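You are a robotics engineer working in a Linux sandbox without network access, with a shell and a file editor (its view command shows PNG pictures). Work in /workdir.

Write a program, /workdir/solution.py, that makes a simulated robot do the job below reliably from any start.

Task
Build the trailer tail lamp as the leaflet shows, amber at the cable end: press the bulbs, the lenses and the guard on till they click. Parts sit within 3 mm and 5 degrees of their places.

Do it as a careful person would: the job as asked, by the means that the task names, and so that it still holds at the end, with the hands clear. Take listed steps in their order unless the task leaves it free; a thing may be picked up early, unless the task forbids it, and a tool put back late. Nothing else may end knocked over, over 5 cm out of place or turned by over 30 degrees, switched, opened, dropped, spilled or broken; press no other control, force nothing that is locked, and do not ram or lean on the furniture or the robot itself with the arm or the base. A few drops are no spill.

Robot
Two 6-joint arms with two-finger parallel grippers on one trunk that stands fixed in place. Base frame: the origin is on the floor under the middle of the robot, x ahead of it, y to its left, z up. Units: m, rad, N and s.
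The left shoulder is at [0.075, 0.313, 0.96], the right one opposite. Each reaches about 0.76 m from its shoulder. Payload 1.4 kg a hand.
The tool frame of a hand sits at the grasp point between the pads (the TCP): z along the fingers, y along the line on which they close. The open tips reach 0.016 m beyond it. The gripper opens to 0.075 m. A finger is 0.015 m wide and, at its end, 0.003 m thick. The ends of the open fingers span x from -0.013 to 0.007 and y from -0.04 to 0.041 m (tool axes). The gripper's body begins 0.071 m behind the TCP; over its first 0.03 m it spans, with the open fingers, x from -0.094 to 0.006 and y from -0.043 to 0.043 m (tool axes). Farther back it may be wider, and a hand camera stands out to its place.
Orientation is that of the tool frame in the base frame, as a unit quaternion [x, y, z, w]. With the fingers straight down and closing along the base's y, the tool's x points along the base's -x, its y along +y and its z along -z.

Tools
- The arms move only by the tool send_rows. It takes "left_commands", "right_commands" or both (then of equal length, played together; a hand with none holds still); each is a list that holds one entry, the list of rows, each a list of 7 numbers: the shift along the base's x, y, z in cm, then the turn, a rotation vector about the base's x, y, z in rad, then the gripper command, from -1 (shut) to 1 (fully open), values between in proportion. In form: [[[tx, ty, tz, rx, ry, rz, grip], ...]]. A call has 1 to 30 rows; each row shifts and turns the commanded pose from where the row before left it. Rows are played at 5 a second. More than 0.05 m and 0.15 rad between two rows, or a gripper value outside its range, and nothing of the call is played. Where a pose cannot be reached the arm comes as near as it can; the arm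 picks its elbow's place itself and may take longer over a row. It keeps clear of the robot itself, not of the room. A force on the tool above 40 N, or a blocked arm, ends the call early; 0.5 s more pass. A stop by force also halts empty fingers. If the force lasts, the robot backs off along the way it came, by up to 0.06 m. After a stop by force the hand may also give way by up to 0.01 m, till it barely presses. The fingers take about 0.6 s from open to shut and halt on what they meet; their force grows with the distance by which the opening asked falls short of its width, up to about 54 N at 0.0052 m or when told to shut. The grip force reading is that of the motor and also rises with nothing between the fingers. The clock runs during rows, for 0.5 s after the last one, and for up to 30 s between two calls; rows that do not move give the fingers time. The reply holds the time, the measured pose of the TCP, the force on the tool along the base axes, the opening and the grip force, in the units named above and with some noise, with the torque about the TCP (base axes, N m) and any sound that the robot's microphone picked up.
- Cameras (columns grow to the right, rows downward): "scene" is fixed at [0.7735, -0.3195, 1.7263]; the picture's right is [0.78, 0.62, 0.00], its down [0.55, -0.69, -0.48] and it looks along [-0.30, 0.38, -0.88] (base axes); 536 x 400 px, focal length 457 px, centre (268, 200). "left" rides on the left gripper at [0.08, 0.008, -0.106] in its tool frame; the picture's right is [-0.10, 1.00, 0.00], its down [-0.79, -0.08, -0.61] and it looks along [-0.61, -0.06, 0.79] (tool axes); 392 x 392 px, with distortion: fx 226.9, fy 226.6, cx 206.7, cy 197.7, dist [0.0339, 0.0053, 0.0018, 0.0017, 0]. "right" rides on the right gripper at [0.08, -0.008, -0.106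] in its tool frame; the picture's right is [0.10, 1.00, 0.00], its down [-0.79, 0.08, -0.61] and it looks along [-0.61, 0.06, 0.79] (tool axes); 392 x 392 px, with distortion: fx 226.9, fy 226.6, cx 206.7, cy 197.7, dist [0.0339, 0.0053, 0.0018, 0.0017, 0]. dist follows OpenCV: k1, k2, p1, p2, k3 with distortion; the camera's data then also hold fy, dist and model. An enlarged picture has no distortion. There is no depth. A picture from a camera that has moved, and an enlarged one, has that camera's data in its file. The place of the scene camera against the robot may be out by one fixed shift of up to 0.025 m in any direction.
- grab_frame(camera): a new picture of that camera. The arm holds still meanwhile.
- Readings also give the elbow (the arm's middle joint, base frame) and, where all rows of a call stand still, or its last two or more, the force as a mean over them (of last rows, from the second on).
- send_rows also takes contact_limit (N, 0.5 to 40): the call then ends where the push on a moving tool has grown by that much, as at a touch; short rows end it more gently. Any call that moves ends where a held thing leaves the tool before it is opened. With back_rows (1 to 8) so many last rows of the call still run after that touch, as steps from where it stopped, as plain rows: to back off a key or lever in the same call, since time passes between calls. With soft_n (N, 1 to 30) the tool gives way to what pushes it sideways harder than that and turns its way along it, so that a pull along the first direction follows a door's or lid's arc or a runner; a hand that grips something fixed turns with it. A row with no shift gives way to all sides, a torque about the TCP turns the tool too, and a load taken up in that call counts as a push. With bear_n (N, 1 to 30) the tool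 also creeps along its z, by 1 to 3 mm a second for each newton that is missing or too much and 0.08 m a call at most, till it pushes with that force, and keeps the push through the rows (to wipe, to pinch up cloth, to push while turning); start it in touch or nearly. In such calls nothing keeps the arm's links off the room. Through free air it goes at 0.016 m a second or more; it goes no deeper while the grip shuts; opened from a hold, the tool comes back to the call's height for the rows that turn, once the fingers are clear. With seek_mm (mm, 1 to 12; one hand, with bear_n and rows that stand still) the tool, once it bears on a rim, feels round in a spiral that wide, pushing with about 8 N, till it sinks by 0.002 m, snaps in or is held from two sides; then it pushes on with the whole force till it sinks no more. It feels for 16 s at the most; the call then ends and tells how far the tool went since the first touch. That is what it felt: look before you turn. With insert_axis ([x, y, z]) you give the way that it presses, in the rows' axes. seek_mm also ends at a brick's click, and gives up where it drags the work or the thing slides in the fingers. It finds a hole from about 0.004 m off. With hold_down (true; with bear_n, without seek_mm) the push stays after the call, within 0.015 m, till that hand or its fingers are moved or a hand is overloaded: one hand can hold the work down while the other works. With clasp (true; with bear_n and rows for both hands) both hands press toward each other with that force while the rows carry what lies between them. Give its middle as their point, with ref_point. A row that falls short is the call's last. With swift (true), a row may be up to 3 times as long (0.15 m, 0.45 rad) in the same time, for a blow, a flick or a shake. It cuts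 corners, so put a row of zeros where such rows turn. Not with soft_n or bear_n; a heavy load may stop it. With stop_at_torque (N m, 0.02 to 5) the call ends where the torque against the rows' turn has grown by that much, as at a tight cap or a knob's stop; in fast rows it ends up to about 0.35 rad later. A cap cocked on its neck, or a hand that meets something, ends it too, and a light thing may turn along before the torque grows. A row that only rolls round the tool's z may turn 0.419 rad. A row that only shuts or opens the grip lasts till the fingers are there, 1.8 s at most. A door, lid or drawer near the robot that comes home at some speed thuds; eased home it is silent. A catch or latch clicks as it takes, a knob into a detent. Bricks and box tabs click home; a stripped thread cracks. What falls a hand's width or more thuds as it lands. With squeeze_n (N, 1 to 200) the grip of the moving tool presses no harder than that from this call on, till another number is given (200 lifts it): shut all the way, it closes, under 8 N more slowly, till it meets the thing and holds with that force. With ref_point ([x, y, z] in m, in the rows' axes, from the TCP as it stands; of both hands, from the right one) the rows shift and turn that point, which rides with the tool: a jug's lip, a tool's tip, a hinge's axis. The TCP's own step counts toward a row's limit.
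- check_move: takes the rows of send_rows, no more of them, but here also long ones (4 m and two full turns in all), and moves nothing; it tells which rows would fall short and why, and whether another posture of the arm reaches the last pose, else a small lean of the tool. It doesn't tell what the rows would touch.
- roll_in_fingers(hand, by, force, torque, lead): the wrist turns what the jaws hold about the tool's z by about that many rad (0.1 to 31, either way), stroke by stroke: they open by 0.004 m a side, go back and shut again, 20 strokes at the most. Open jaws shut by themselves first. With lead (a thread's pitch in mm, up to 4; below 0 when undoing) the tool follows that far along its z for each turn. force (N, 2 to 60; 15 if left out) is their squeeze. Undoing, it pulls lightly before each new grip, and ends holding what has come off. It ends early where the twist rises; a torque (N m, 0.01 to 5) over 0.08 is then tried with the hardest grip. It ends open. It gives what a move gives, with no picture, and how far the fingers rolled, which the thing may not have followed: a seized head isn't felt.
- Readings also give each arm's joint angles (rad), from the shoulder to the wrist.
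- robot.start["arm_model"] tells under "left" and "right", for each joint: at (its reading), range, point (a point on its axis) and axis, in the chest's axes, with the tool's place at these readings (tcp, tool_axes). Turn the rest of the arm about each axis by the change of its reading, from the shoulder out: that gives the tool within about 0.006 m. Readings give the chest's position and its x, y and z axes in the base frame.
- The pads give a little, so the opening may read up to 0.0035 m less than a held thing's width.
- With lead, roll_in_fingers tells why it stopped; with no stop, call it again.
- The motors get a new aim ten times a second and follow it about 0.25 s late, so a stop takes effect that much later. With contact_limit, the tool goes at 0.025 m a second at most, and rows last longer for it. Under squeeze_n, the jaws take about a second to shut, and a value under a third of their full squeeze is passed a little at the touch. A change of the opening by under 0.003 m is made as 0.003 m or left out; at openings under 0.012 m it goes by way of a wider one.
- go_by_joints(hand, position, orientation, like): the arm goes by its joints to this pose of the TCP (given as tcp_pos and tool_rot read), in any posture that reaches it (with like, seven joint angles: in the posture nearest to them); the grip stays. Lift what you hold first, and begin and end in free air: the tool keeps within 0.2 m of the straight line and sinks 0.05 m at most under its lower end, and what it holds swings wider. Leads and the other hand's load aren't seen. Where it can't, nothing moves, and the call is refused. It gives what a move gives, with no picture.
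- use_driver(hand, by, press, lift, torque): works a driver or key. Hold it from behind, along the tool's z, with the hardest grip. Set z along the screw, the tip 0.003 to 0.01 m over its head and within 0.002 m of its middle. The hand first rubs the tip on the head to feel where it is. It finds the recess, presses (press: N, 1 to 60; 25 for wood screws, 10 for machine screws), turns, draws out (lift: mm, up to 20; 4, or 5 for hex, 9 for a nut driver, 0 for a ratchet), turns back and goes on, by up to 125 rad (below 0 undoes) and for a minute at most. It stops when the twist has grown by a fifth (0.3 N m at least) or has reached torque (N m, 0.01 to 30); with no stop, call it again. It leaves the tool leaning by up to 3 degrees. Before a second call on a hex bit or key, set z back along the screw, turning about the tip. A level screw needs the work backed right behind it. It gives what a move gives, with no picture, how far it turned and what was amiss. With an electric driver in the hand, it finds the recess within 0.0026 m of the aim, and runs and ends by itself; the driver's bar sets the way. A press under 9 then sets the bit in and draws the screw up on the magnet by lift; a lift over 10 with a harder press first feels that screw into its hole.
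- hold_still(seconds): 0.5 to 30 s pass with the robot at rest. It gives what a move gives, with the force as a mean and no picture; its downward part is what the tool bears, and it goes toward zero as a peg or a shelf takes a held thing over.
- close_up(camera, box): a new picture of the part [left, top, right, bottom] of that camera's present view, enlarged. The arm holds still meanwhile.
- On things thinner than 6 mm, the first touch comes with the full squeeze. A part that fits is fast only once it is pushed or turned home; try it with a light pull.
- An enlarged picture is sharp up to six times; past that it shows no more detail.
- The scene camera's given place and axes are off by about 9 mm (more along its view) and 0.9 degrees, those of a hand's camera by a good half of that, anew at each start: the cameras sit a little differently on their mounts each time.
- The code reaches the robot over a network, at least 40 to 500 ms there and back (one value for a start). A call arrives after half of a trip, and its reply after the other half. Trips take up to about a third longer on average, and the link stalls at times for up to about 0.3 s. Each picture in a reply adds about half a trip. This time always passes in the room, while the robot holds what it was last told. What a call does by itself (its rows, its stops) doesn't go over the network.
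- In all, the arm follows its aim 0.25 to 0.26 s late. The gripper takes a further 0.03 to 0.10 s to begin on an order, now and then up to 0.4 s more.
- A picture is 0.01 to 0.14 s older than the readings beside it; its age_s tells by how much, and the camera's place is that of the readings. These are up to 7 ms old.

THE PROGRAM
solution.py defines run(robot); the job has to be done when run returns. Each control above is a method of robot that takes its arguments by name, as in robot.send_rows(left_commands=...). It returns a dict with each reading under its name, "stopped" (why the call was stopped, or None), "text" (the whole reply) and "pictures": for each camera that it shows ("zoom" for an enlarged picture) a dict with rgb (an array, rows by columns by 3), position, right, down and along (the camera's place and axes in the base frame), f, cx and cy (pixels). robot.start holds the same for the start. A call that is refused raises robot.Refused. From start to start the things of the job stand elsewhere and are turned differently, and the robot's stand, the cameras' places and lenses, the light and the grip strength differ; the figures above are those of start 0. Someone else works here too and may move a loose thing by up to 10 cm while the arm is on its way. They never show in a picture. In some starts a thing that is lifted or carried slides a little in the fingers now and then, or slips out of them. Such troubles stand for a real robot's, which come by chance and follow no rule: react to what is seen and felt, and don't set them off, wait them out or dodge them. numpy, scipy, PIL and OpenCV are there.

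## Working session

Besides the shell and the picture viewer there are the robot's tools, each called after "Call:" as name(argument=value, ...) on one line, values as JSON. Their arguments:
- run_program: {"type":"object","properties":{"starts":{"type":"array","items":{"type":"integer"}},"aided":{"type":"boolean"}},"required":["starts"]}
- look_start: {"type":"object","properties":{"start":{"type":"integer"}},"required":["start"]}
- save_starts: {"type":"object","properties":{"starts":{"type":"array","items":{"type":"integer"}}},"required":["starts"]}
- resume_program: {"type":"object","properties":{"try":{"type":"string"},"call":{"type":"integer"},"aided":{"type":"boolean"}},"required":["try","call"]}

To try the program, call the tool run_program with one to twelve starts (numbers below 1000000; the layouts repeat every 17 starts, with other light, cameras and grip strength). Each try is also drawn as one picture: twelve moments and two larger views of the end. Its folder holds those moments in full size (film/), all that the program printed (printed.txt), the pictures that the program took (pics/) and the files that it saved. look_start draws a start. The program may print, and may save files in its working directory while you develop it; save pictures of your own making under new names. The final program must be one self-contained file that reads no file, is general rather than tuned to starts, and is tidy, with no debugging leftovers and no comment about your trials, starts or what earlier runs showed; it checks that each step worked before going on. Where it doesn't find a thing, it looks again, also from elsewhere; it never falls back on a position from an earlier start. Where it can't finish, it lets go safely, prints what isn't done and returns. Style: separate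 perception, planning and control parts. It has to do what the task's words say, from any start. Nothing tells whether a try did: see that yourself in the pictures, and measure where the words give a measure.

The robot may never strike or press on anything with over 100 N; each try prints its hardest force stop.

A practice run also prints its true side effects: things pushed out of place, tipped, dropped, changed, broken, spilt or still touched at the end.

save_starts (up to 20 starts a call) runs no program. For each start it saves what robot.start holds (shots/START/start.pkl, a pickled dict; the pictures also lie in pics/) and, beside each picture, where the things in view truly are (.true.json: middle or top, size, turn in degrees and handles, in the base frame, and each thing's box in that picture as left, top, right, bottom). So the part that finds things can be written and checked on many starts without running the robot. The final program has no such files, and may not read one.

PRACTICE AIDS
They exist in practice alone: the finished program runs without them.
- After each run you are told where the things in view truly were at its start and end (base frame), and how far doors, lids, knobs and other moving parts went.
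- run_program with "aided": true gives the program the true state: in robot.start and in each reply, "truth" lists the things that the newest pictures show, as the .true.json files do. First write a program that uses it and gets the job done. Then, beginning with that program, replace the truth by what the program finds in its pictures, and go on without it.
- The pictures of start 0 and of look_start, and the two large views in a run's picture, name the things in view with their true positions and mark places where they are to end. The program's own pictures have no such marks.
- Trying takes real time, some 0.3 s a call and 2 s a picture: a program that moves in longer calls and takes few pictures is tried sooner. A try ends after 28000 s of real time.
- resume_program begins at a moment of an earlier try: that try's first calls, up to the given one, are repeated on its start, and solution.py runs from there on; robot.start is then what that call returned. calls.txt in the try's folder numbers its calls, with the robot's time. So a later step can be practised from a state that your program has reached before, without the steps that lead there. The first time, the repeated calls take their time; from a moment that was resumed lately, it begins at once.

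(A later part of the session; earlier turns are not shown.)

```bash
cd /workdir && cat src/p4a_room.py src/p4b_planner.py
```

```text
# ======================================================================================================
# Planning, 1: room for the hand
# ======================================================================================================

TALLEST_PART = 0.062
RISE = 0.055    # the hand comes and goes straight up and down by this much, and looks from there


class Relief:
    """The height of whatever stands on the bench, on a grid."""
    STEP, CORNER, CELLS = 0.002, np.array([0.0, -1.0]), np.array([550, 1000])

    def __init__(self, solids):
        self.maps = {0: np.full(self.CELLS[::-1], BENCH_Z, np.float32)}
        for solid in solids:
            cells = self.cells(solid.points)
            low, high = cells.min(0), cells.max(0) + 1
            covered = cv2.fillConvexPoly(np.zeros((high - low)[::-1], np.uint8), cv2.convexHull(cells - low), 1)
            rows, columns = np.nonzero(covered)
            places = (np.c_[columns, rows] + low) * self.STEP + self.CORNER
            roof = solid.planes[solid.planes[:, 2] > 0.05]
            top = (-(places @ roof[:, :2].T + roof[:, 3]) / roof[:, 2]).min(1)
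            np.maximum.at(self.maps[0], (rows + low[1], columns + low[0]), top)

    def cells(self, points):
        return np.clip((points[..., :2] - self.CORNER) / self.STEP + 0.5, 0, self.CELLS - 1).astype(np.int32)

    def headroom(self, points, margin):
        """How far the lowest of each set of points is above all that stands within margin of it."""
        steps = round(margin / self.STEP)
        if steps not in self.maps:
            square = cv2.dilate(self.maps[0], np.ones((3, 3), np.uint8), iterations=(steps + 1) // 2)
            self.maps[steps] = cv2.dilate(square, cv2.getStructuringElement(cv2.MORPH_CROSS, (3, 3)), iterations=steps // 2)
        cells = self.cells(points)
        return (points[..., 2] - self.maps[steps][cells[..., 1], cells[..., 0]]).min(-1)


def finger_points(width, depths):
    """Points on the edges of both fingers, in the tool frame, for each of a stack of openings."""
    z, back, thick = FINGER[::-1].T
    half = np.asarray(width)[..., None, None] / 2
    edges = np.array([(x, side * y, depth, side) for depth in depths for side in (-1, 1)
                      for x in np.linspace(np.interp(depth, z, back), FINGER_FRONT, 3)
                      for y in (-0.005 if depth > 0 else 0, np.interp(depth, z, thick))])
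    return edges[:, :3] + half * edges[:, 3:] * (0, 1, 0)


def finger_ends(tcp, width):
    return apply(tcp, finger_points(width, (0.016, 0.008, 0, -0.01, -0.02, -0.03)))


BODY_POINTS = np.array([*itertools.product(np.linspace(-0.098, 0.007, 5), np.linspace(-0.047, 0.047, 4), [-0.064]),
                        *PALM.points, (0.03, 0, -0.116), (0.055, 0, -0.116),
                        *((x, y, z) for x, z in ((0.091, -0.1), (0.107, -0.12), (0.087, -0.135)) for y in (-0.021, 0, 0.021))])


def hand_body(tcp, width):
    return np.concatenate([apply(tcp, BODY_POINTS), apply(tcp, finger_points(width, (-0.041, -0.054)))], -2)


def arm_headroom(relief, model, q, margin):
    """The headroom of the forearm and of the wrist's motors, taken as balls."""
    joints, axes, _ = skeleton(model.side, q + model.offsets(q))
    balls = np.stack([joints[..., 2:4, :].mean(-2), joints[..., 3, :], joints[..., 4, :],
                      joints[..., 4, :] - 0.07 * axes[..., 4, :]], -2)
    return relief.headroom(apply(model.foot, balls), 0.044 + margin) - 0.048


def trunk_room(model, q, width):
    """How much more than needed the hand is off the robot's trunk: as the robot reckons it, and truly."""
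    rooms = []
    for tcp, needed in ((forward(model.side, q), 0.026), (forward(model.side, q + model.offsets(q)), 0.01)):
        points = np.concatenate([hand_body(tcp, width), apply(tcp, finger_points(width, (0.016, -0.01)))], -2)
        rooms += [solid.distance(points).min(-1) - needed for solid in TRUNK]
    return np.min(rooms, axis=0)


def lifted(model, tcp, height):
    """The pose this high on the way up from a working pose. Close to the trunk, that way bends away from it."""
    slant = np.interp((inverse(model.foot) @ tcp)[..., 0, 3], (0.205, 0.23), (0.8, 0))
    return shifted(tcp, np.multiply.outer(height, UP) + np.multiply.outer(slant * np.maximum(0, height - 0.012), (1, 0, 0)))


def working_cost(relief, model, tcp, width):
    """How awkward each of a stack of working poses is; infinite if the hand does not fit or reach."""
    midway = lifted(model, tcp, 0.025)
    q, raised = model.joints(tcp), model.joints(lifted(model, tcp, RISE))
    room = np.minimum(joint_room(q), joint_room(raised) + 0.02)
    swerve = np.abs((midway - tcp)[:, 0, 3] * tcp[:, 0, 1])
    cost = np.where((room > 0.04) & (swerve < 0.006), 2 * np.maximum(0, 1 - room / 0.35) ** 2 + 200 * swerve, np.inf)
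    left = np.nonzero(cost < np.inf)[0]
    ends, body = finger_ends(tcp[left], width[left]), hand_body(tcp[left], width[left])
    tightness, clear = np.full(len(left), np.inf), np.arange(len(left))
    for margin, price in ((0.002, 2.5), (0.004, 1.0), (0.006, 0.4), (0.01, 0.0)):
        clear = clear[(relief.headroom(ends[clear], margin) > 0.002) & (relief.headroom(body[clear], 2 * margin) > 1.5 * margin)]
        tightness[clear] = price
    cost[left] += tightness
    left = left[tightness < np.inf]
    room = np.min([*(trunk_room(model, each, width[left]) for each in (q[left], model.joints(midway[left]), raised[left])),
                   arm_headroom(relief, model, q[left], 0.012) - 0.005], axis=0)
    fits = (room > 0) & (relief.headroom(finger_ends(midway[left], width[left]), 0.002) > 0.002)
    cost[left] += np.where(fits, np.maximum(0, 1 - room / 0.015), np.inf)
    return cost


def travel_room(relief, model, q, width, load, margin=0.02):
    """The headroom at each of a stack of postures: over the relief, and also over any part that it may lack."""
    tcp = model.tcp(q)
    points = np.concatenate([hand_body(tcp, width), apply(tcp, np.r_[finger_points(width, (0.016, -0.01)), load])], -2)
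    room = np.minimum(relief.headroom(points, margin), arm_headroom(relief, model, q, margin))
    return room, np.minimum(room, points[..., 2].min(-1) - BENCH_Z - TALLEST_PART)


def joint_distance(a, b):
    return np.abs((a - b) * (1.6, 1.4, 1.2, 1, 1, 0.8)).max(-1)


def ladder(model, q, width):
    """Postures that lead away from q: straight up as far as that goes, then drawn in. Also how many are straight."""
    raised = model.joints(lifted(model, model.tcp(q), np.arange(0.02, 0.15, 0.02)))
    fine = (joint_room(raised) > 0.015) & (trunk_room(model, np.nan_to_num(raised), width) > 0)
    rungs = np.r_[[q], raised[np.cumprod(fine) > 0]]
    drawn_in = np.r_[q[0], PARKED[model.side][1:]]
    return np.r_[rungs, np.linspace(rungs[-1], drawn_in, 4)[1:]], len(rungs)


def route(relief, model, start, goal, width, load):
    """Joint waypoints from start to goal that keep well above the relief; None if there are none.

    load: the points of what is held, in the tool frame.
    """
    def price(a, b):
        q = np.moveaxis(np.linspace(*np.broadcast_arrays(a, b), 20), 0, -2)
        room, safe_room = np.min(travel_room(relief, model, q, width, load), axis=-1)
        tightest = np.minimum(room, trunk_room(model, q, width).min(-1))
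        return joint_distance(a, b) + 150 * np.maximum(0, 0.025 - safe_room) + 2000 * np.maximum(0, -tightest)

    ladders = []
    for end in (start, goal):
        rungs, straight = ladder(model, end, width)
        steps = np.r_[joint_distance(rungs[:straight - 1], rungs[1:straight]), price(rungs[straight - 1:-1], rungs[straight:])]
        ladders.append((rungs, np.r_[0, np.cumsum(steps)]))
    (up, up_price), (down, down_price) = ladders
    total = up_price[:, None] + price(up[:, None], down[None]) + down_price
    i, j = np.unravel_index(total.argmin(), total.shape)
    return [*up[1:i + 1], *down[j::-1]] if total[i, j] < 25 else None


def viewpoints(relief, model, point, distances):
    """Postures from which the hand's camera has a point in the free part of its picture, and their cameras' places."""
    rots = hand_rot(circle(24)[:, None], np.linspace(-0.4, 0.8, 7)).reshape(-1, 3, 3)
    eyes = point - np.multiply.outer(distances, turned(rots @ model.mount[:3, :3], unit(np.array([0, -0.3, 1]))))
    q = model.joints(pose(rots, eyes - turned(rots, model.mount[:3, 3]))).reshape(-1, 6)
    q, eyes = q[joint_room(q) > 0.1], eyes.reshape(-1, 3)[joint_room(q) > 0.1]
    clear = (travel_room(relief, model, q, FULL_OPENING, NO_LOAD, 0.04)[1] > 0.04) & (trunk_room(model, q, FULL_OPENING) > 0.015)
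    return q[clear], eyes[clear]



# ======================================================================================================
# Planning, 2: how each part is held, and how it gets to its seat
# ======================================================================================================

@dataclass(frozen=True, eq=False)
class Hold:
    tcp: np.ndarray     # in the part's frame
    width: float        # of the part between the pads
    opening: float      # of the jaws, as they come and go
    cost: float = 0.0


def hold(span, height, tilt, along, depth, cost=0.0, lean=np.eye(3)):
    """The hold in which the part's axis, at this height, lies at (along, 0, depth) in the tool frame."""
    tcp = pose(lean @ hand_rot(0, np.radians(tilt)), UP * height) @ pose(at=(-along, 0, -depth))
    return Hold(tcp, *span, cost + min(0.6, 0.2 * ((tilt - 15) / 30) ** 2))


def tip_middle(tilt):
    """Where across the pads to take a thing, so that a leaning hand's lower corner does not reach far below it."""
    return np.interp(tilt, (-30, 0, 30), (-0.007, -0.002, 0.002))


def presses(top, lean=np.eye(3)):
    return [hold((0, 0), top, tilt, 0.005 if tilt < 10 else 0.0065, 0.016, 0.015 * tilt, lean) for tilt in (8, 18, 30, 42)]


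def around_cap(globe_hold, slack):
    """A hold on a bulb's globe, widened and centred so that the fingers also pass by its cap."""
    cap = np.concatenate([ring(np.interp(z, *np.transpose(Bulb.CAP)[::-1]), z, 16)[:, :3]
                          for z in np.linspace(Bulb.FOOT, Bulb.NECK, 12)])
    x, y, z = apply(inverse(globe_hold.tcp), cap).T
    beside = (z < FINGER[0, 0]) & (x < FINGER_FRONT) & (x > np.interp(-z, -FINGER[:, 0], FINGER[:, 1]))
    low, high = y[beside].min(initial=-Bulb.RADIUS), y[beside].max(initial=Bulb.RADIUS)
    return Hold(globe_hold.tcp @ pose(at=(0, (low + high) / 2, 0)), high - low, high - low + slack,
                globe_hold.cost + min(1.5, 150 * (high - low - 2 * Bulb.RADIUS)))


def bulb_holds():
    """Holds on the globe. The steep ones take a lying bulb at one lean of the hand and stand it up at the other."""
    holds = [hold((0.024, 0.034), 0, tilt, -0.004 if tilt > 0 else 0, 0.011, 0.03 * abs(skew), rot_x(np.radians(skew)))
             for tilt in (-35, -31, -27, -12, 0, 15, 30, 45, 50, 55, 62) for skew in (-22, -11, 0, 11, 22)]
    return [each for each in holds if around_cap(each, 0).width < 0.028]


def lying_bulb_holds():
    """Holds for a bulb that lies in a tight place: askew or from end to end, at the pads' edge, with little slack."""
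    for tilt, along in itertools.product((-30, -20, -10, 5, 25, 45), (-0.008, -0.003, 0.003)):
        sine, cosine = np.sin(np.radians(tilt)), np.cos(np.radians(tilt))
        depth = FINGER[0, 0] - (0.0085 - max((FINGER_FRONT - along) * sine, (FINGER[0, 1] - along) * sine)) / cosine
        for azimuth, (slack, price) in itertools.product(circle(32), ((0.01, 0), (0.006, 0.8))) if depth < 0.0135 else ():
            cost = price + 0.5 * (along != -0.003) + 1.7 * abs(np.sin(azimuth))
            yield around_cap(hold((0, 0), 0, tilt, along, depth, cost, rot_y(Bulb.LEAN) @ rot_z(azimuth)), slack)


ACROSS = rot_z(np.pi / 2)
TILTS = (-35, -28, -20, -10, 0, 12, 22, 32, 42, 50, 56)
SIDEWAYS = (-150, -135, -120, -90, -65, 65, 90, 120, 135, 150, 180)
# The guard is taken by its middle crossbar, with the fingers midway between its rails.
GUARD_HOLDS = ((-10, -0.0066, 0.0105), (0, -0.006, 0.0095), (10, -0.004, 0.011), (20, -0.0024, 0.012),
               (30, -0.001, 0.012), (40, 0.001, 0.0115), (50, 0.0033, 0.01), (58, 0.0045, 0.0078))
# A lens at the end of the arm's reach is taken by the very tips, short of its middle.
FAR_LENS_HOLDS = ((0.036, 59, -0.004, 0.008, 0.5), (0.041, 61, -0.005, 0.01, 1), (0.0475, 64, -0.0065, 0.013, 2),
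                  (0.0475, 64, -0.008, 0.0165, 3), (0.0475, 64, -0.0095, 0.02, 4), (0.0475, 64, -0.011, 0.023, 5))


@dataclass(frozen=True, eq=False)
class Method:
    """How a kind of part is fitted. Heights are those of its origin in the housing's frame."""
    seat: float
    release: float      # where it is let go
    entry: float        # where it is lined up, just clear of its seat's rim
    squeeze: float
    holds: list
    spare_holds: list   # only good for laying it down elsewhere
    presses: list       # the shut fingers on its top
    turns: np.ndarray   # about its own axis, that make no difference


METHODS = {
    REFLECTOR: Method(0.018, 0.029, 0.039, 20, [hold((0.046, 0.059), 0.017, tilt, tip_middle(tilt), 0.01) for tilt in TILTS],
                      [hold((0.046, 0.059), 0.011, tilt, -0.002, 0.01) for tilt in SIDEWAYS], [], circle(72)),
    BULB: Method(0.046, 0.054, 0.065, 15, bulb_holds(), list(lying_bulb_holds()), presses(Bulb.RADIUS), circle(72)),
    LENS: Method(0.022, 0.025, 0.045, 25, [hold((0.056, 0.07), 0.026, tilt, tip_middle(tilt) / 2, 0.007) for tilt in TILTS],
                 [hold((0.056, 0.07), 0.02, tilt, -0.002, 0.007) for tilt in SIDEWAYS]
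                 + [hold((0.054, 0.07), *far) for far in FAR_LENS_HOLDS], presses(Lens.HEIGHT), circle(72)),
    GUARD: Method(0.018, 0.02, 0.038, 40, [hold((0.006, 0.024), 0.057, *place, lean=ACROSS) for place in GUARD_HOLDS],
                  [], presses(Guard.HEIGHT, ACROSS), circle(2))}


@dataclass
class Move:
    """A way for one arm to meet a part: the part's pose, turned about its own axis to suit, and the hold."""
    cost: float
    side: str
    part: np.ndarray
    hold: Hold

    @property
    def tcp(self):
        return self.part @ self.hold.tcp


SEARCH_GRID = np.array([*itertools.product(np.arange(0.2, 0.81, 0.05), np.arange(-0.7, 0.71, 0.05), [BENCH_Z + 0.01])])


class Planner:
    RELAY = 2.5     # the cost of setting a part down and taking it anew

    def __init__(self, bench, models):
        self.bench, self.models = bench, models
        self.failures = []      # hand poses that did not work

    def relief(self, but=()):
        return Relief(self.bench.solids(but) + ([] if self.bench.stock(LEAFLET) else self.leaflet_room()))

    def behind_housing(self):
        """The housing's frame, turned so that y runs away from the robot."""
        housing = self.bench.housing.pose
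        return housing @ pose(rot_z(0 if housing[:2, 1] @ housing[:2, 3] > 0 else np.pi))

    def leaflet_room(self):
        """The places behind the housing in which the leaflet may stand, for as long as it has not been seen."""
        places = self.behind_housing() @ pose(at=[(x, y, 0) for x in (-0.2, 0, 0.2) for y in (0.15, 0.25)])
        seen = np.reshape([thing.middle for thing in self.bench.loose], (-1, 3))
        return [LEAFLET.solids[0].placed(m) for m in places if (LEAFLET.solids[0].distance(apply(inverse(m), seen)) > 0.04).all()]

    def options(self, side, relief, method, holds, poses):
        """For each pose of a part (all lying alike) and each hold: the least cost, and the part's pose turned to suit."""
        turns = pose(rot_z(method.turns))
        grips = turns @ np.array([each.tcp for each in holds])[:, None]
        widths = np.array([each.opening for each in holds])
        first = poses[0] @ grips
        lowest = apply(first, finger_points(widths[:, None], (0.016,)))[..., 2].min(-1)
        h, t = np.nonzero((lowest > BENCH_Z + 0.002) & (first[..., 2, 2] < -0.3) & (np.abs(first[..., 2, 1]) < 0.45))
        table = np.full((len(poses), *grips.shape[:2]), np.inf)
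        for row, m in zip(table, poses):
            tcp = m @ grips[h, t]
            row[h, t] = working_cost(relief, self.models[side], tcp, widths[h]) + 2 * np.abs(tcp[:, 2, 1])
            for failed_side, failed in self.failures:
                distance, angle = gap(tcp, failed)
                row[h, t] += (failed_side == side) * (distance < 0.04) * np.maximum(0, 1.2 - 2 * angle)
        unready = 0.0 if self.models[side].ready else 0.6
        return table.min(2) + unready, poses[:, None] @ turns[table.argmin(2)]

    def transfers(self, relief, method, poses, seat):
        """For each arm, pose of the part and hold: the cost of taking it and putting it straight on its seat."""
        costs = {}
        for side in SIDES:
            put = self.options(side, relief, method, method.holds, seat[None])[0][0]
            useful = np.nonzero(put < np.inf)[0]
            costs[side] = np.full((len(poses), len(put)), np.inf)
            if len(useful):
                holds = [method.holds[k] for k in useful]
                costs[side][:, useful] = (self.options(side, relief, method, holds, poses)[0]
                                          + put[useful] + [each.cost for each in holds])
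        return costs

    def free_spots(self, relief, count=14):
        """Free places among the things, spread evenly, from the one nearest to the housing on."""
        centre = self.bench.housing.pose[:3, 3]
        hull = ConvexHull([centre[:2], *self.bench.ground], qhull_options="QJ").equations
        points = centre + np.array([*itertools.product(*[np.arange(-0.45, 0.45, 0.02)] * 2, [0.0])])
        points = points[((points[:, :2] @ hull[:, :2].T + hull[:, 2]).max(1) < -0.01)
                        & (relief.headroom(points[:, None], 0.06) > -0.001)]
        away = np.linalg.norm(points - centre, axis=1)
        spots = []
        while len(points) and len(spots) < count:
            spots.append(points[away.argmin()])
            apart = np.linalg.norm(points - spots[-1], axis=1) > 0.08
            points, away = points[apart], away[apart]
        return spots

    def relays(self, relief, part, seat):
        """Ways to lay a part down, as stacks of poses that lie alike, each with the cost of going on to its seat."""
        method, spots = METHODS[part.shape], self.free_spots(relief)
        if part.shape is BULB:
            ways = [BULB.rests[1::2]]
        else:
            ways = [part.shape.rests] + ([part.shape.falls[1::3]] if part.pose[2, 2] < -0.5 else [])
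        for rests in ways if spots else []:
            poses = (pose(at=spots)[:, None] @ np.array(rests)).reshape(-1, 4, 4)
            onward = np.min([costs.min(1) for costs in self.transfers(relief, method, poses, seat).values()], axis=0)
            onward += self.RELAY + 2 * gap(poses, seat)[0]
            if (onward < np.inf).any():
                yield poses[onward < np.inf], onward[onward < np.inf]

    def fetch(self, parts, seat):
        """The part that is easiest to bring to a seat, and the move that takes it; None if there is none."""
        method, choices = METHODS[parts[0].shape], []
        reliefs = [self.relief(but=[part]) for part in parts]
        for part, relief in zip(parts, reliefs):
            for side, costs in self.transfers(relief, method, part.pose[None], seat).items():
                choices.append((costs.min(), part, relief, side, method.holds[costs.argmin()]))
        if min(choice[0] for choice in choices) > self.RELAY + 2:
            relays = list(self.relays(self.relief(), parts[0], seat))
            for (part, relief), side in itertools.product(zip(parts, reliefs), SIDES):
                holds = method.holds + method.spare_holds
                take = self.options(side, relief, method, holds, part.pose[None])[0][0] + [each.cost for each in holds]
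                easiest = [k for k in np.argsort(take)[:8] if take[k] < np.inf]
                holds = [holds[k] for k in easiest]
                for poses, onward in relays if holds else []:
                    costs = (self.options(side, relief, method, holds, poses)[0] + onward[:, None]).min(0) + take[easiest]
                    choices.append((costs.min(), part, relief, side, holds[costs.argmin()]))
        cost, part, relief, side, chosen = min(choices, key=lambda choice: choice[0])
        if cost == np.inf:
            return None
        turned_part = self.options(side, relief, method, [chosen], part.pose[None])[1][0, 0]
        return part, Move(cost, side, turned_part, chosen)

    def put(self, side, part, held, seat):
        """The move that puts a held part on its seat."""
        method = METHODS[part.shape]
        costs, poses = self.options(side, self.relief(), method, [held], seat[None])
        return Move(costs[0, 0], side, poses[0, 0], held)

    def lay_down(self, side, part, held, seat):
        """The move that lays a held part where it is best taken anew; None if there is none."""
        method, relief, moves = METHODS[part.shape], self.relief(), []
        for poses, onward in self.relays(relief, part, seat):
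            costs, turned_poses = self.options(side, relief, method, [held], poses)
            costs = costs[:, 0] + onward
            moves.append(Move(costs.min(), side, turned_poses[costs.argmin(), 0], held))
        return min((move for move in moves if move.cost < np.inf), key=lambda move: move.cost, default=None)

    def press(self, part):
        """The move that sets shut fingers on a part's top; None if there is none."""
        method, relief, moves = METHODS[part.shape], self.relief(but=[part]), []
        for side in SIDES:
            costs, poses = self.options(side, relief, method, method.presses, part.pose[None])
            moves += [Move(cost + each.cost, side, m, each) for cost, m, each in zip(costs[0], poses[0], method.presses)]
        return min((move for move in moves if move.cost < np.inf), key=lambda move: move.cost, default=None)

    def search_point(self, shape, looks):
        """The point of the search grid at which a missing thing is likeliest, given how often each has been seen."""
        bench = self.bench
        if shape is LEAFLET:
            hints = [apply(self.behind_housing(), (0, 0.25, 0))]
        else:
            hints = [thing.middle for thing in bench.lost if thing.shape is shape]
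            hints = hints or [thing.middle for thing in bench.stock(BLOCK if shape is BULB else shape)] or [bench.housing.middle]
        distance = np.linalg.norm(SEARCH_GRID[:, None] - hints, axis=2).mean(1)
        return SEARCH_GRID[(distance + 0.22 * looks).argmin()]

    def viewpoint(self, point, size, sides=SIDES, used=()):
        """The arm and the posture that see a thing best, unlike the camera places already used; None if there is none."""
        relief, choices = self.relief(), []
        for side in sides:
            for q, eye in zip(*viewpoints(relief, self.models[side], point, (0.26 + 0.5 * size) * np.array([1, 1.2, 1.45]))):
                cost = np.linalg.norm(eye - point) ** 2 / (eye - point)[2] + 0.3 * max(0, 0.3 - joint_room(q))
                cost += 0.3 * sum(np.linalg.norm(eye - other) < 0.1 for other in used)
                choices.append((cost + (0 if self.models[side].ready else 0.2), side, q))
        return min(choices, key=lambda choice: choice[0])[1:] if choices else None

    def sighting_postures(self, side, start, count):
        """Postures, as unlike as can be, from which the housing is seen; in the order of a short tour from start."""
        relief, model = self.relief(), self.models[side]
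        points = apply(self.bench.housing.pose, [(x, 0, 0.03) for x in (-0.07, 0, 0.07)])
        pool = np.concatenate([viewpoints(relief, model, point, np.array([0.2, 0.24, 0.28]))[0] for point in points])
        chosen = [start]
        for _ in range(min(count, len(pool))):
            apart = np.linalg.norm((pool[:, None] - chosen) * (1.5, 1.2, 1, 1, 1, 0.7), axis=2).min(1)
            chosen.append(pool[apart.argmax()])
        tour = [chosen.pop(0)]
        while chosen:
            tour.append(chosen.pop(np.linalg.norm(np.array(chosen) - tour[-1], axis=1).argmin()))
        return tour[1:]
```

```bash
cd /workdir && cat src/p3a_camera.py src/p3b_shapes.py
```

```text
# ======================================================================================================
# Perception, 1: pictures, and fitting the outline of a shape to them
# ======================================================================================================

# From the logarithms of red, green and blue to redness, blueness and (with less weight) brightness.
HUE_AXES = np.float32([[0.5, -0.25, 0.06], [-0.5, -0.25, 0.06], [0, 0.5, 0.06]])
EDGE_BORDER = 70
BLOOM = 0.25    # pixels by which a bright area looks wider than it is


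def given_pose(picture):
    u, _, v = np.linalg.svd(np.array([picture["right"], picture["down"], picture["along"]], float).T)
    return pose(u @ v, picture["position"])


def stitch(tiles):
    """One picture from enlarged parts of a camera's view."""
    f = min(tile["f"] for tile in tiles)
    spans = [(np.array([[0, 0], tile["rgb"].shape[1::-1]]) - (tile["cx"], tile["cy"])) * f / tile["f"] for tile in tiles]
    low, high = np.min(spans, (0, 1)), np.max(spans, (0, 1))
    rgb = np.zeros((*np.floor(high - low).astype(int)[::-1], 3), np.uint8)
    for tile, span in zip(tiles, spans):
        k = f / tile["f"]
        corner = np.maximum(np.floor(span[0] - low).astype(int), 0)
        part = rgb[corner[1]:int(span[1, 1] - low[1]) + 1, corner[0]:int(span[1, 0] - low[0]) + 1]
        part[:] = cv2.warpAffine(np.ascontiguousarray(tile["rgb"], np.uint8),
                                 np.c_[k * np.eye(2), span[0] - low - corner + (k - 1) / 2], part.shape[1::-1],
                                 flags=cv2.INTER_CUBIC, borderMode=cv2.BORDER_REPLICATE)
    return dict(tiles[0], rgb=rgb, f=f, cx=-low[0], cy=-low[1])


class View:
    """An undistorted picture, with its camera's pose and the bodies of the hand that stand in it."""

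    def __init__(self, picture, arm=None, q=None, blinds=()):
        self.given, self.arm, self.q, self.blinds = given_pose(picture), arm, q, blinds
        self.f = picture["f"]
        self.centre = np.array([picture["cx"], picture["cy"]]) - 0.5
        self.rgb = np.ascontiguousarray(picture["rgb"], np.uint8)
        self.size = np.array(self.rgb.shape[1::-1])
        if picture.get("dist") is not None:
            lens = np.array([[self.f, 0, self.centre[0]], [0, picture["fy"], self.centre[1]], [0, 0, 1]])
            ideal = np.array([[self.f, 0, self.centre[0]], [0, self.f, self.centre[1]], [0, 0, 1]])
            maps = cv2.initUndistortRectifyMap(lens, np.array(picture["dist"], float), None, ideal,
                                               tuple(map(int, self.size)), cv2.CV_32FC1)
            self.rgb = cv2.remap(self.rgb, *maps, cv2.INTER_CUBIC, borderMode=cv2.BORDER_REPLICATE)
        light = np.log(self.rgb.astype(np.float32) + 20)
        self.maps = {"grey": np.sqrt(self.rgb.astype(np.float32) / 255).mean(2), "colour": light @ HUE_AXES}
        self.edge_maps = {}
        self.locate(self.given if arm is None else arm.camera(q))

    def locate(self, camera):
        self.pose, self.from_world, self.eye = camera, inverse(camera), camera[:3, 3]

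    def project(self, points):
        c = apply(self.from_world, points)
        return self.f * c[..., :2] / np.maximum(c[..., 2:], 1e-3) + self.centre

    def rays(self, pixels):
        flat = (np.asarray(pixels, float) - self.centre) / self.f
        return unit(np.concatenate([flat, np.ones_like(flat[..., :1])], -1)) @ self.pose[:3, :3].T

    def at_height(self, pixels, z):
        rays = self.rays(pixels)
        return self.eye + rays * (z - self.eye[2]) / np.minimum(rays[..., 2:], -1e-3)

    def scale(self, point):
        """Pixels per metre at a point."""
        return self.f / max(apply(self.from_world, point)[2], 0.02)

    def shows(self, points, solids=(), border=3):
        pixels, local = self.project(points), apply(self.from_world, points)
        seen = ((pixels > border) & (pixels < self.size - 1 - border)).all(1) & (local[:, 2] > 0.02)
        for solid in self.blinds:
            seen[seen] = ~solid.hides(local[seen], np.zeros(3))
        for solid in solids:
            seen[seen] = ~solid.hides(points[seen], self.eye)
        return seen

    def sample(self, name, pixels):
        pixels = pixels.astype(np.float32)
        return cv2.remap(self.maps[name], pixels[..., 0], pixels[..., 1], cv2.INTER_LINEAR,
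                         borderMode=cv2.BORDER_REPLICATE)

    def edges(self, name, shrink, contrast):
        """A shrunk map's slopes, and its edges as the cosine and sine of twice their direction; all saturate."""
        if (name, shrink, contrast) not in self.edge_maps:
            image = cv2.resize(self.maps[name], None, fx=shrink, fy=shrink, interpolation=cv2.INTER_AREA)
            gy, gx = np.gradient(np.atleast_3d(cv2.GaussianBlur(image, (0, 0), 0.8)) / contrast, axis=(0, 1))
            energy = (gx * gx + gy * gy).sum(2) + 0.25
            maps = (np.tanh(gx[..., 0] / 3), np.tanh(gy[..., 0] / 3),
                    (gx * gx - gy * gy).sum(2) / energy, 2 * (gx * gy).sum(2) / energy)
            self.edge_maps[name, shrink, contrast] = [np.pad(m, EDGE_BORDER) for m in maps]
        return self.edge_maps[name, shrink, contrast]


# An outline is an array with one row per point: its place, its tangent, and the way to its brighter side
# (zero if either side may be the brighter).

def ring(radius, z, count, outward=0, x=0.0):
    out = rot_z(circle(count))[..., 0]
    return np.c_[out * radius + (x, 0, z), np.cross(UP, out), out * outward]


def line(a, b, count, bright=(0, 0, 0)):
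    a, b = np.array(a, float), np.array(b, float)
    t = 0.05 + 0.9 * (np.arange(count)[:, None] + 0.5) / count
    return np.c_[a + t * (b - a), np.tile(unit(b - a), (count, 1)), np.tile(bright, (count, 1))]


def oblong(xs, ys, z, counts, outward=0):
    return np.concatenate(
        [line((xs[0], y, z), (xs[1], y, z), counts[0], (0, s * outward, 0)) for y, s in zip(ys, (-1, 1))]
        + [line((x, ys[0], z), (x, ys[1], z), counts[1], (s * outward, 0, 0)) for x, s in zip(xs, (-1, 1))])


def silhouette(profile, eye, step):
    """The outline, as seen from the eye, of a convex body of revolution given by (radius, height) pairs."""
    points = np.concatenate([ring(r, z, 48)[:, :3] for r, z in profile])
    along = unit(points.mean(0) - eye)
    right = unit(np.cross(along, np.eye(3)[np.abs(along).argmin()]))
    local = (points - eye) @ np.array([right, np.cross(along, right), along]).T
    flat = local[:, :2] / local[:, 2:] * local[:, 2].mean()
    corners = ConvexHull(flat).vertices
    corners = np.r_[corners, corners[0]]
    way = np.r_[0, np.cumsum(np.linalg.norm(np.diff(flat[corners], axis=0), axis=1))]
    marks = np.arange(step / 2, way[-1], step)
    here, ahead = (np.array([np.interp(s, way, column) for column in points[corners].T]).T for s in (marks, marks + 1e-4))
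    return np.c_[here, unit(ahead - here), 0 * here]


def facing(outline, eye, least=0.0):
    """The points of a ring that lie on the eye's side of its axis."""
    out = unit(outline[:, :3] * (1, 1, 0))
    return outline[(unit(eye - outline[:, :3]) * out).sum(1) > least]


def unhidden(outline, solids, eye):
    for solid in solids:
        outline = outline[~solid.hides(outline[:, :3], eye)]
    return outline


def find_edges(view, name, pixels, normals, signs, reach):
    """For each pixel, the offset along its normal of the best edge within reach, and that edge's slope."""
    step = max(0.5, reach / 16)
    s = np.arange(-reach - 4 * step, reach + 4.01 * step, step)
    along = pixels[:, None] + s[None, :, None] * normals[:, None]
    across = max(1.5, 2 * step) * normals[:, None, ::-1] * (1, -1)
    profile = sum(view.sample(name, along + k * across) for k in (-1, 0, 1)) / 3
    slope = ndimage.gaussian_filter1d(profile, 1.4, axis=1, order=1) / step
    if slope.ndim == 3:
        slope = np.linalg.norm(slope, axis=2)
    else:
        slope = np.where(signs[:, None] == 0, np.abs(slope), slope * signs[:, None])
    inner = slope[:, 1:-1]
    merit = np.maximum(inner, 0) ** 0.7 * np.exp(-0.5 * (s[1:-1] / (0.6 * reach + 0.5)) ** 2)
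    merit[(inner < slope[:, :-2]) | (inner <= slope[:, 2:])] = 0
    rows, best = np.arange(len(pixels)), merit.argmax(1) + 1
    a, b, c = slope[rows, best - 1], slope[rows, best], slope[rows, best + 1]
    offset = s[best] + step * np.clip(0.5 * (a - c) / np.minimum(a - 2 * b + c, -1e-9), -1, 1)
    return offset, np.where(merit.max(1) > 0, b * 2 * step, 0)


def outline_in(view, shape, m, solids):
    """The visible points of a shape's outline at pose m: their places in it, pixels, normals and bright sides."""
    outline = shape.outline(apply(inverse(m), view.eye))
    points, tangents, brights = np.split(outline[view.shows(apply(m, outline[:, :3]), solids)], 3, axis=1)
    pixels = view.project(apply(m, points))
    normals = unit(view.project(apply(m, points + 1e-4 * tangents)) - pixels)[:, ::-1] * (-1, 1)
    bright = view.project(apply(m, points + 1e-4 * brights)) - pixels
    return points, pixels, normals, np.sign(np.round((bright * normals).sum(1), 9))


@dataclass
class Fit:
    pose: np.ndarray
    covariance: np.ndarray
    support: float      # the share of the visible outline that lies on edges of the picture
    quality: float = 0.0    # also weighs how well the edges' directions agree, and how much is in view


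def fit_outline(view, shape, start, spread, reaches, solids, prior):
    """Moves a shape from start till its outline lies on the picture's edges.

    spread: how far the pose may be from prior, as three shifts and three turns in the world's axes.
    reaches: how far to look for edges in each round, in metres at the shape.
    """
    root = np.kron(np.eye(2), prior[:3, :3]) / np.array(spread)[:, None]
    m, stiffness = start, root.T @ root
    for reach in reaches:
        points, pixels, normals, signs = outline_in(view, shape, m, solids)
        if len(points) < 12:
            return Fit(m, np.linalg.inv(stiffness), 0.0)
        width = max(1.5, reach * view.scale(apply(m, points.mean(0))))
        offsets, slopes = find_edges(view, shape.map, pixels, normals, signs, width)
        targets = pixels + (offsets + BLOOM * signs)[:, None] * normals
        strength, noise = np.clip(slopes / shape.contrast, 0, 1), max(0.35, 0.2 * width)
        for _ in range(4):
            error, jacobian = edge_errors(view, m, points, targets, normals)
            weight = strength ** 2 / (noise ** 2 + error ** 2) / 4
            information = stiffness + jacobian.T @ (jacobian * weight[:, None])
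            pull = stiffness @ untwist(inverse(prior) @ m) + jacobian.T @ (weight * error)
            m = m @ twist(-np.linalg.solve(information, pull))
    return Fit(m, np.linalg.inv(information), np.mean((np.abs(error) < max(0.8, 0.35 * width)) & (strength > 0.4)))


def edge_errors(view, m, points, targets, normals):
    """The distances in pixels of a shape's points from their edges, and how they change with its pose."""
    local = view.from_world @ m
    c = apply(local, points)
    flat = c[:, :2] / c[:, 2:]
    error = ((view.f * flat + view.centre - targets) * normals).sum(1)
    gradient = (view.f / c[:, 2:] * np.c_[normals, -(flat * normals).sum(1)]) @ local[:3, :3]
    return error, np.c_[gradient, np.cross(points, gradient)]


def slide_outline(view, shape, m, reach, solids=()):
    """Slides a shape's outline across the picture by up to reach (m); gives the best pose and its merit."""
    points, pixels, normals, signs = outline_in(view, shape, m, solids)
    if len(points) < 12:
        return m, 0.0
    centre = apply(m, points.mean(0))
    shrink = min(1.0, 0.7 ** round(np.log(800 / view.scale(centre)) / np.log(0.7)))
    span = min(int(reach * view.scale(centre) * shrink) + 1, EDGE_BORDER - 1)
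    slope_x, slope_y, cosine, sine = view.edges(shape.map, shrink, shape.contrast)
    merit = 0
    for (u, v), (nx, ny), sign in zip(np.round((pixels + 0.5) * shrink - 0.5).astype(int) + EDGE_BORDER, normals, signs):
        window = np.s_[v - span:v + span + 1, u - span:u + span + 1]
        if sign:
            merit = merit + sign * (nx * slope_x[window] + ny * slope_y[window])
        else:
            merit = merit + (nx * nx - ny * ny) * cosine[window] + 2 * nx * ny * sine[window]
    shift = (np.array(np.unravel_index(merit.argmax(), merit.shape))[::-1] - span) / shrink
    turn = turn_between(centre - view.eye, view.rays(view.project(centre) + shift))
    return pose(at=view.eye) @ pose(turn) @ pose(at=-view.eye) @ m, merit.max() / len(points)


def best_fit(view, shape, starts, reach, spread, solids=(), finest=0.001):
    """Slides a shape from each of several poses, and fits it from the two that do best."""
    slid = sorted(((*slide_outline(view, shape, m, reach, solids), m) for m in starts), key=lambda each: -each[1])
    fits = []
    for m, merit, start in slid[:2]:
        fit = fit_outline(view, shape, m, spread, (0.003, 0.002, 0.0015, 0.001, finest), solids, start)
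        outline = shape.outline(apply(inverse(fit.pose), view.eye))
        in_view = view.shows(apply(fit.pose, outline[:, :3]), solids).mean()
        fit.quality = (fit.support + merit) / 2 * min(1.0, in_view / 0.6)
        fits.append(fit)
    return max(fits, key=lambda fit: fit.quality)


def match_plan(view, plan, centre, radius, yaws, count, solids=()):
    """The poses at which the picture, laid flat at the plan's height, looks most like the plan."""
    half = int(radius / plan.step) + plan.image.shape[1] // 2
    lens = np.array([[view.f, 0, view.centre[0]], [0, view.f, view.centre[1]], [0, 0, 1]])
    grid = np.array([[plan.step, 0, -half * plan.step], [0, plan.step, -half * plan.step], [0, 0, plan.height], [0, 0, 1]])
    blur = 0.7 * plan.step * view.f / (1.4 * (view.eye[2] - BENCH_Z))
    blurred = cv2.GaussianBlur(view.maps["colour"], (0, 0), max(0.5, blur))
    grain = np.random.default_rng(0).normal(0, 0.02, (2 * half, 2 * half, 3)).astype(np.float32)
    peaks = []
    for yaw in yaws:
        frame = on_bench(*centre[:2], yaw)
        flat = cv2.warpPerspective(blurred, lens @ (view.from_world @ frame)[:3] @ grid, (2 * half, 2 * half),
                                   flags=cv2.WARP_INVERSE_MAP | cv2.INTER_LINEAR, borderMode=cv2.BORDER_REPLICATE)
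        merit = cv2.matchTemplate(flat + grain, plan.image, cv2.TM_CCOEFF_NORMED)
        rows, columns = np.nonzero((merit > 0.15) & (merit == cv2.dilate(merit, np.ones((7, 7), np.uint8))))
        middles = (np.c_[columns, rows] + np.array(plan.image.shape[1::-1]) // 2 - half) * plan.step
        poses = frame @ pose(at=np.c_[middles, 0 * rows])
        seen = view.shows(poses[:, :3, 3] + UP * plan.height) & (np.hypot(*middles.T) < radius)
        peaks += zip(merit[rows, columns][seen], poses[seen])
    poses = np.reshape([m for _, m in sorted(peaks, key=lambda peak: -peak[0])[:40 * count]], (-1, 4, 4))
    best = []
    for m in poses[view.shows(poses[:, :3, 3] + UP * plan.height, solids)]:
        if not any(np.less(gap(m, other), (0.015, 0.2)).all() for other in best):
            best.append(m)
            if len(best) == count:
                break
    return best


# ======================================================================================================
# Perception, 2: the shapes of the parts and of the hand
# ======================================================================================================

# Colours, as their differences in redness, blueness and brightness from the bench.
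METAL, PAPER, BLACK, ORANGE = (-0.1, 0.17, 0.0), (-0.08, 0.13, 0.05), (-0.1, 0.17, -0.25), (0.4, -0.3, -0.15)


class Plan:
    """A coarse picture of a shape from above, painted from boxes: (x range, y range, colour)."""

    def __init__(self, half_size, height, step, boxes):
        self.height, self.step = height, step
        xs, ys = (np.arange(-round(half / step), round(half / step) + 1) * step for half in half_size)
        self.image = np.zeros((len(ys), len(xs), 3), np.float32)
        for box_x, box_y, colour in boxes:
            cover_x, cover_y = (np.clip(np.minimum(v - low, high - v) / step + 0.5, 0, 1)
                                for v, (low, high) in ((xs, box_x), (ys, box_y)))
            self.image += np.outer(cover_y, cover_x)[..., None] * (colour - self.image)
        self.image = cv2.GaussianBlur(self.image, (0, 0), 1.0)

    @classmethod
    def spot(cls, radius, height, colour):
        side = (-0.85 * radius, 0.85 * radius)
        return cls((1.9 * radius, 1.9 * radius), height, radius / 5, [(side, side, colour)])


class Shape:
    """What a kind of thing looks like; outline(eye) gives its edges as seen from a place in its own frame."""
    map = "colour"          # the picture's map in which they are sought
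    contrast = 0.02         # the step in that map which counts as a clear edge
    yaws = (0.0,)           # the turns at which its plans are tried
    guesses = 16            # how many of their best matches are followed up
    height_doubt = 0.003    # how far a fit may move it up or down
    rests = (pose(),)       # the poses in which it is laid out on the bench
    falls = ()              # the poses in which it may lie after a fall
    feet = ((0, 0, 0),)     # the points that go first into its seat
    least_quality = 0.6     # of a fit that counts as a find


class Housing(Shape):
    """Its origin is on the bench under the plate's middle; x runs away from the cable."""
    name, middle, size = "housing", (0, 0, 0.02), 0.2
    WELLS = (-0.102, -0.034, 0.034, 0.102)
    FLOOR, SOCKET_TOP, RIM = 0.020, 0.032, 0.034
    CABLE = [(x, 0, 0.011) for x in (-0.194, -0.19, -0.186)]
    map, contrast, least_quality = "grey", 0.03, 0.75
    yaws, rests = circle(72), (pose(), pose(rot_z(np.pi)))
    solids = ([Solid.box((-0.16, 0.16), (-0.047, 0.047), (0, 0.0195)),
               Solid.box((-0.2, -0.16), (-0.008, 0.008), (0, 0.018))]
              + [Solid.round([(0.0322, 0), (0.0322, 0.0335)], x) for x in WELLS]
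              + [Solid.box((s * 0.1384, s * 0.1536), (-0.027, 0.027), (0, 0.0315)) for s in (-1, 1)])
    plans = [Plan((0.19, 0.065), 0.024, 0.004,
                  [((-0.16, 0.16), (-0.047, 0.047), BLACK)]
                  + [((x - 0.022, x + 0.022), (-0.043, -0.034), PAPER) for x in WELLS]
                  + [((x - 0.009, x + 0.009), (-0.009, 0.009), METAL) for x in WELLS])]

    def outline(self, eye):
        labels = [oblong((x - 0.022, x + 0.022), (-0.043, -0.034), 0.0201, (10, 4), -1) for x in self.WELLS]
        slots = [oblong((x - 0.0076, x + 0.0076), (-0.0268, 0.0268), 0.032, (2, 8), -1) for x in (-0.146, 0.146)]
        plate = oblong((-0.16, 0.16), (-0.047, 0.047), 0.016, (40, 10), 1)
        towards = unit(eye - plate[:, :3])
        side_on = (towards * plate[:, 6:9]).sum(1)
        plate[side_on > 0, 2] = 0.003
        plate = plate[(side_on > -0.9 * towards[:, 2]) & (side_on < 0)]
        top = oblong((-0.156, 0.156), (-0.043, 0.043), self.FLOOR, (30, 8), 1)
        towards = unit(eye - top[:, :3])
        top = top[(towards * top[:, 6:9]).sum(1) < -1.1 * towards[:, 2]]
        low = unhidden(np.concatenate(labels + slots + [plate, top]), self.solids[2:], eye)
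        sockets = [np.r_[ring(0.011, self.SOCKET_TOP, 24, -1, x), ring(0.0078, 0.0313, 16, 1, x)] for x in self.WELLS]
        rims = np.concatenate([np.r_[ring(0.0322, self.RIM, 32, -1, x), ring(0.0287, self.RIM, 32, 1, x)]
                               for x in self.WELLS])
        return np.concatenate([low, rims] + sockets)


class Block(Shape):
    """The cork block for the bulbs. Its origin is on the bench under its middle; x runs along it."""
    name, middle, size = "block", (0, 0, 0.018), 0.13
    HOLES = (-0.084, -0.028, 0.028, 0.084)
    HOLE_FLOOR, TOP = 0.005, 0.018
    yaws, guesses = circle(90)[:45], 12
    solids = [Solid.box((-0.106, 0.106), (-0.022, 0.022), (0, TOP)),
              Solid.box((-0.126, 0.126), (-0.011, 0.011), (0, 0.003)),
              Solid.box((-0.121, 0.121), (-0.005, 0.005), (0, 0.006))]
    plans = [Plan((0.135, 0.032), TOP, 0.003,
                  [((-0.126, 0.126), (-0.011, 0.011), METAL), ((-0.106, 0.106), (-0.022, 0.022), (0.04, 0, -0.06))]
                  + [((x - 0.007, x + 0.007), (-0.007, 0.007), (0, 0.08, -0.3)) for x in HOLES])]

    def outline(self, eye):
        tabs = unhidden(oblong((-0.126, 0.126), (-0.011, 0.011), 0.002, (56, 5)), self.solids[:1], eye)
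        return np.concatenate([oblong((-0.106, 0.106), (-0.022, 0.022), self.TOP, (24, 6)), tabs[np.abs(tabs[:, 0]) > 0.106]]
                              + [ring(0.0076, self.TOP, 16, 0, x) for x in self.HOLES])


class Leaflet(Shape):
    """Its origin is the middle of its face's lower edge; y runs to its back."""
    name, middle, size = "leaflet", (0, 0, 0), 0.3
    FACE = [(-0.21, 0, 0.002), (0.21, 0, 0.002), (0.21, 0.153, 0.265), (-0.21, 0.153, 0.265)]
    contrast, yaws, guesses, least_quality = 0.03, circle(90), 3, 0.7
    solids = [Solid(FACE + [(-0.21, 0.193, 0), (0.21, 0.193, 0)])]
    plans = [Plan((0.24, 0.035), 0.0, 0.005, [((-0.21, 0.21), (0, 0.035), PAPER)])]

    def outline(self, eye):
        return np.concatenate([line(self.FACE[k - 1], self.FACE[k], n) for k, n in enumerate((20, 40, 20))])


# Sections of a finger in the tool frame: z, the x of its back edge, and its thickness.
FINGER = np.array([(0.016, -0.013, 0.003), (0, -0.0215, 0.006), (-0.02, -0.037, 0.01), (-0.041, -0.054, 0.02),
                   (-0.054, -0.096, 0.029), (-0.07, -0.096, 0.029)])
FINGER_FRONT = 0.007
PALM = Solid.box((-0.098, 0.007), (-0.047, 0.047), (-0.105, -0.064))
TRUNK = [Solid.box((-0.08, 0.16), (-0.44, 0.44), (0.8, 0.85)), Solid.box((-0.08, 0.01), (-0.035, 0.035), (0.85, 1.6)),
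         *(Solid.box((x - 0.04, x + 0.04), (y - 0.04, y + 0.04), (0.85, 1.0)) for x, y, _ in ARM_FOOT.values())]


def hand_solids(width, margin=0.0015):
    """The gripper's body and its fingers, in the tool frame."""
    return [PALM] + [Solid([(x, side * (width / 2 + y), z + margin) for z, back, thick in FINGER[pair]
                            for x in (back, FINGER_FRONT + margin) for y in (-margin, thick + margin)])
                     for side in (-1, 1) for pair in ([0, 2], [2, 3], [3, 4, 5])]


def arm_solids(model, q):
    """An arm's links and its hand, roughly."""
    joints, _, tcp = skeleton(model.side, q)
    ends = apply(model.foot, np.r_[joints[1:5], apply(tcp, [(-0.03, 0, -0.06)])])
    return [Solid(np.r_[a + 0.05 * CORNERS, b + 0.05 * CORNERS]) for a, b in zip(ends, ends[1:])]
```

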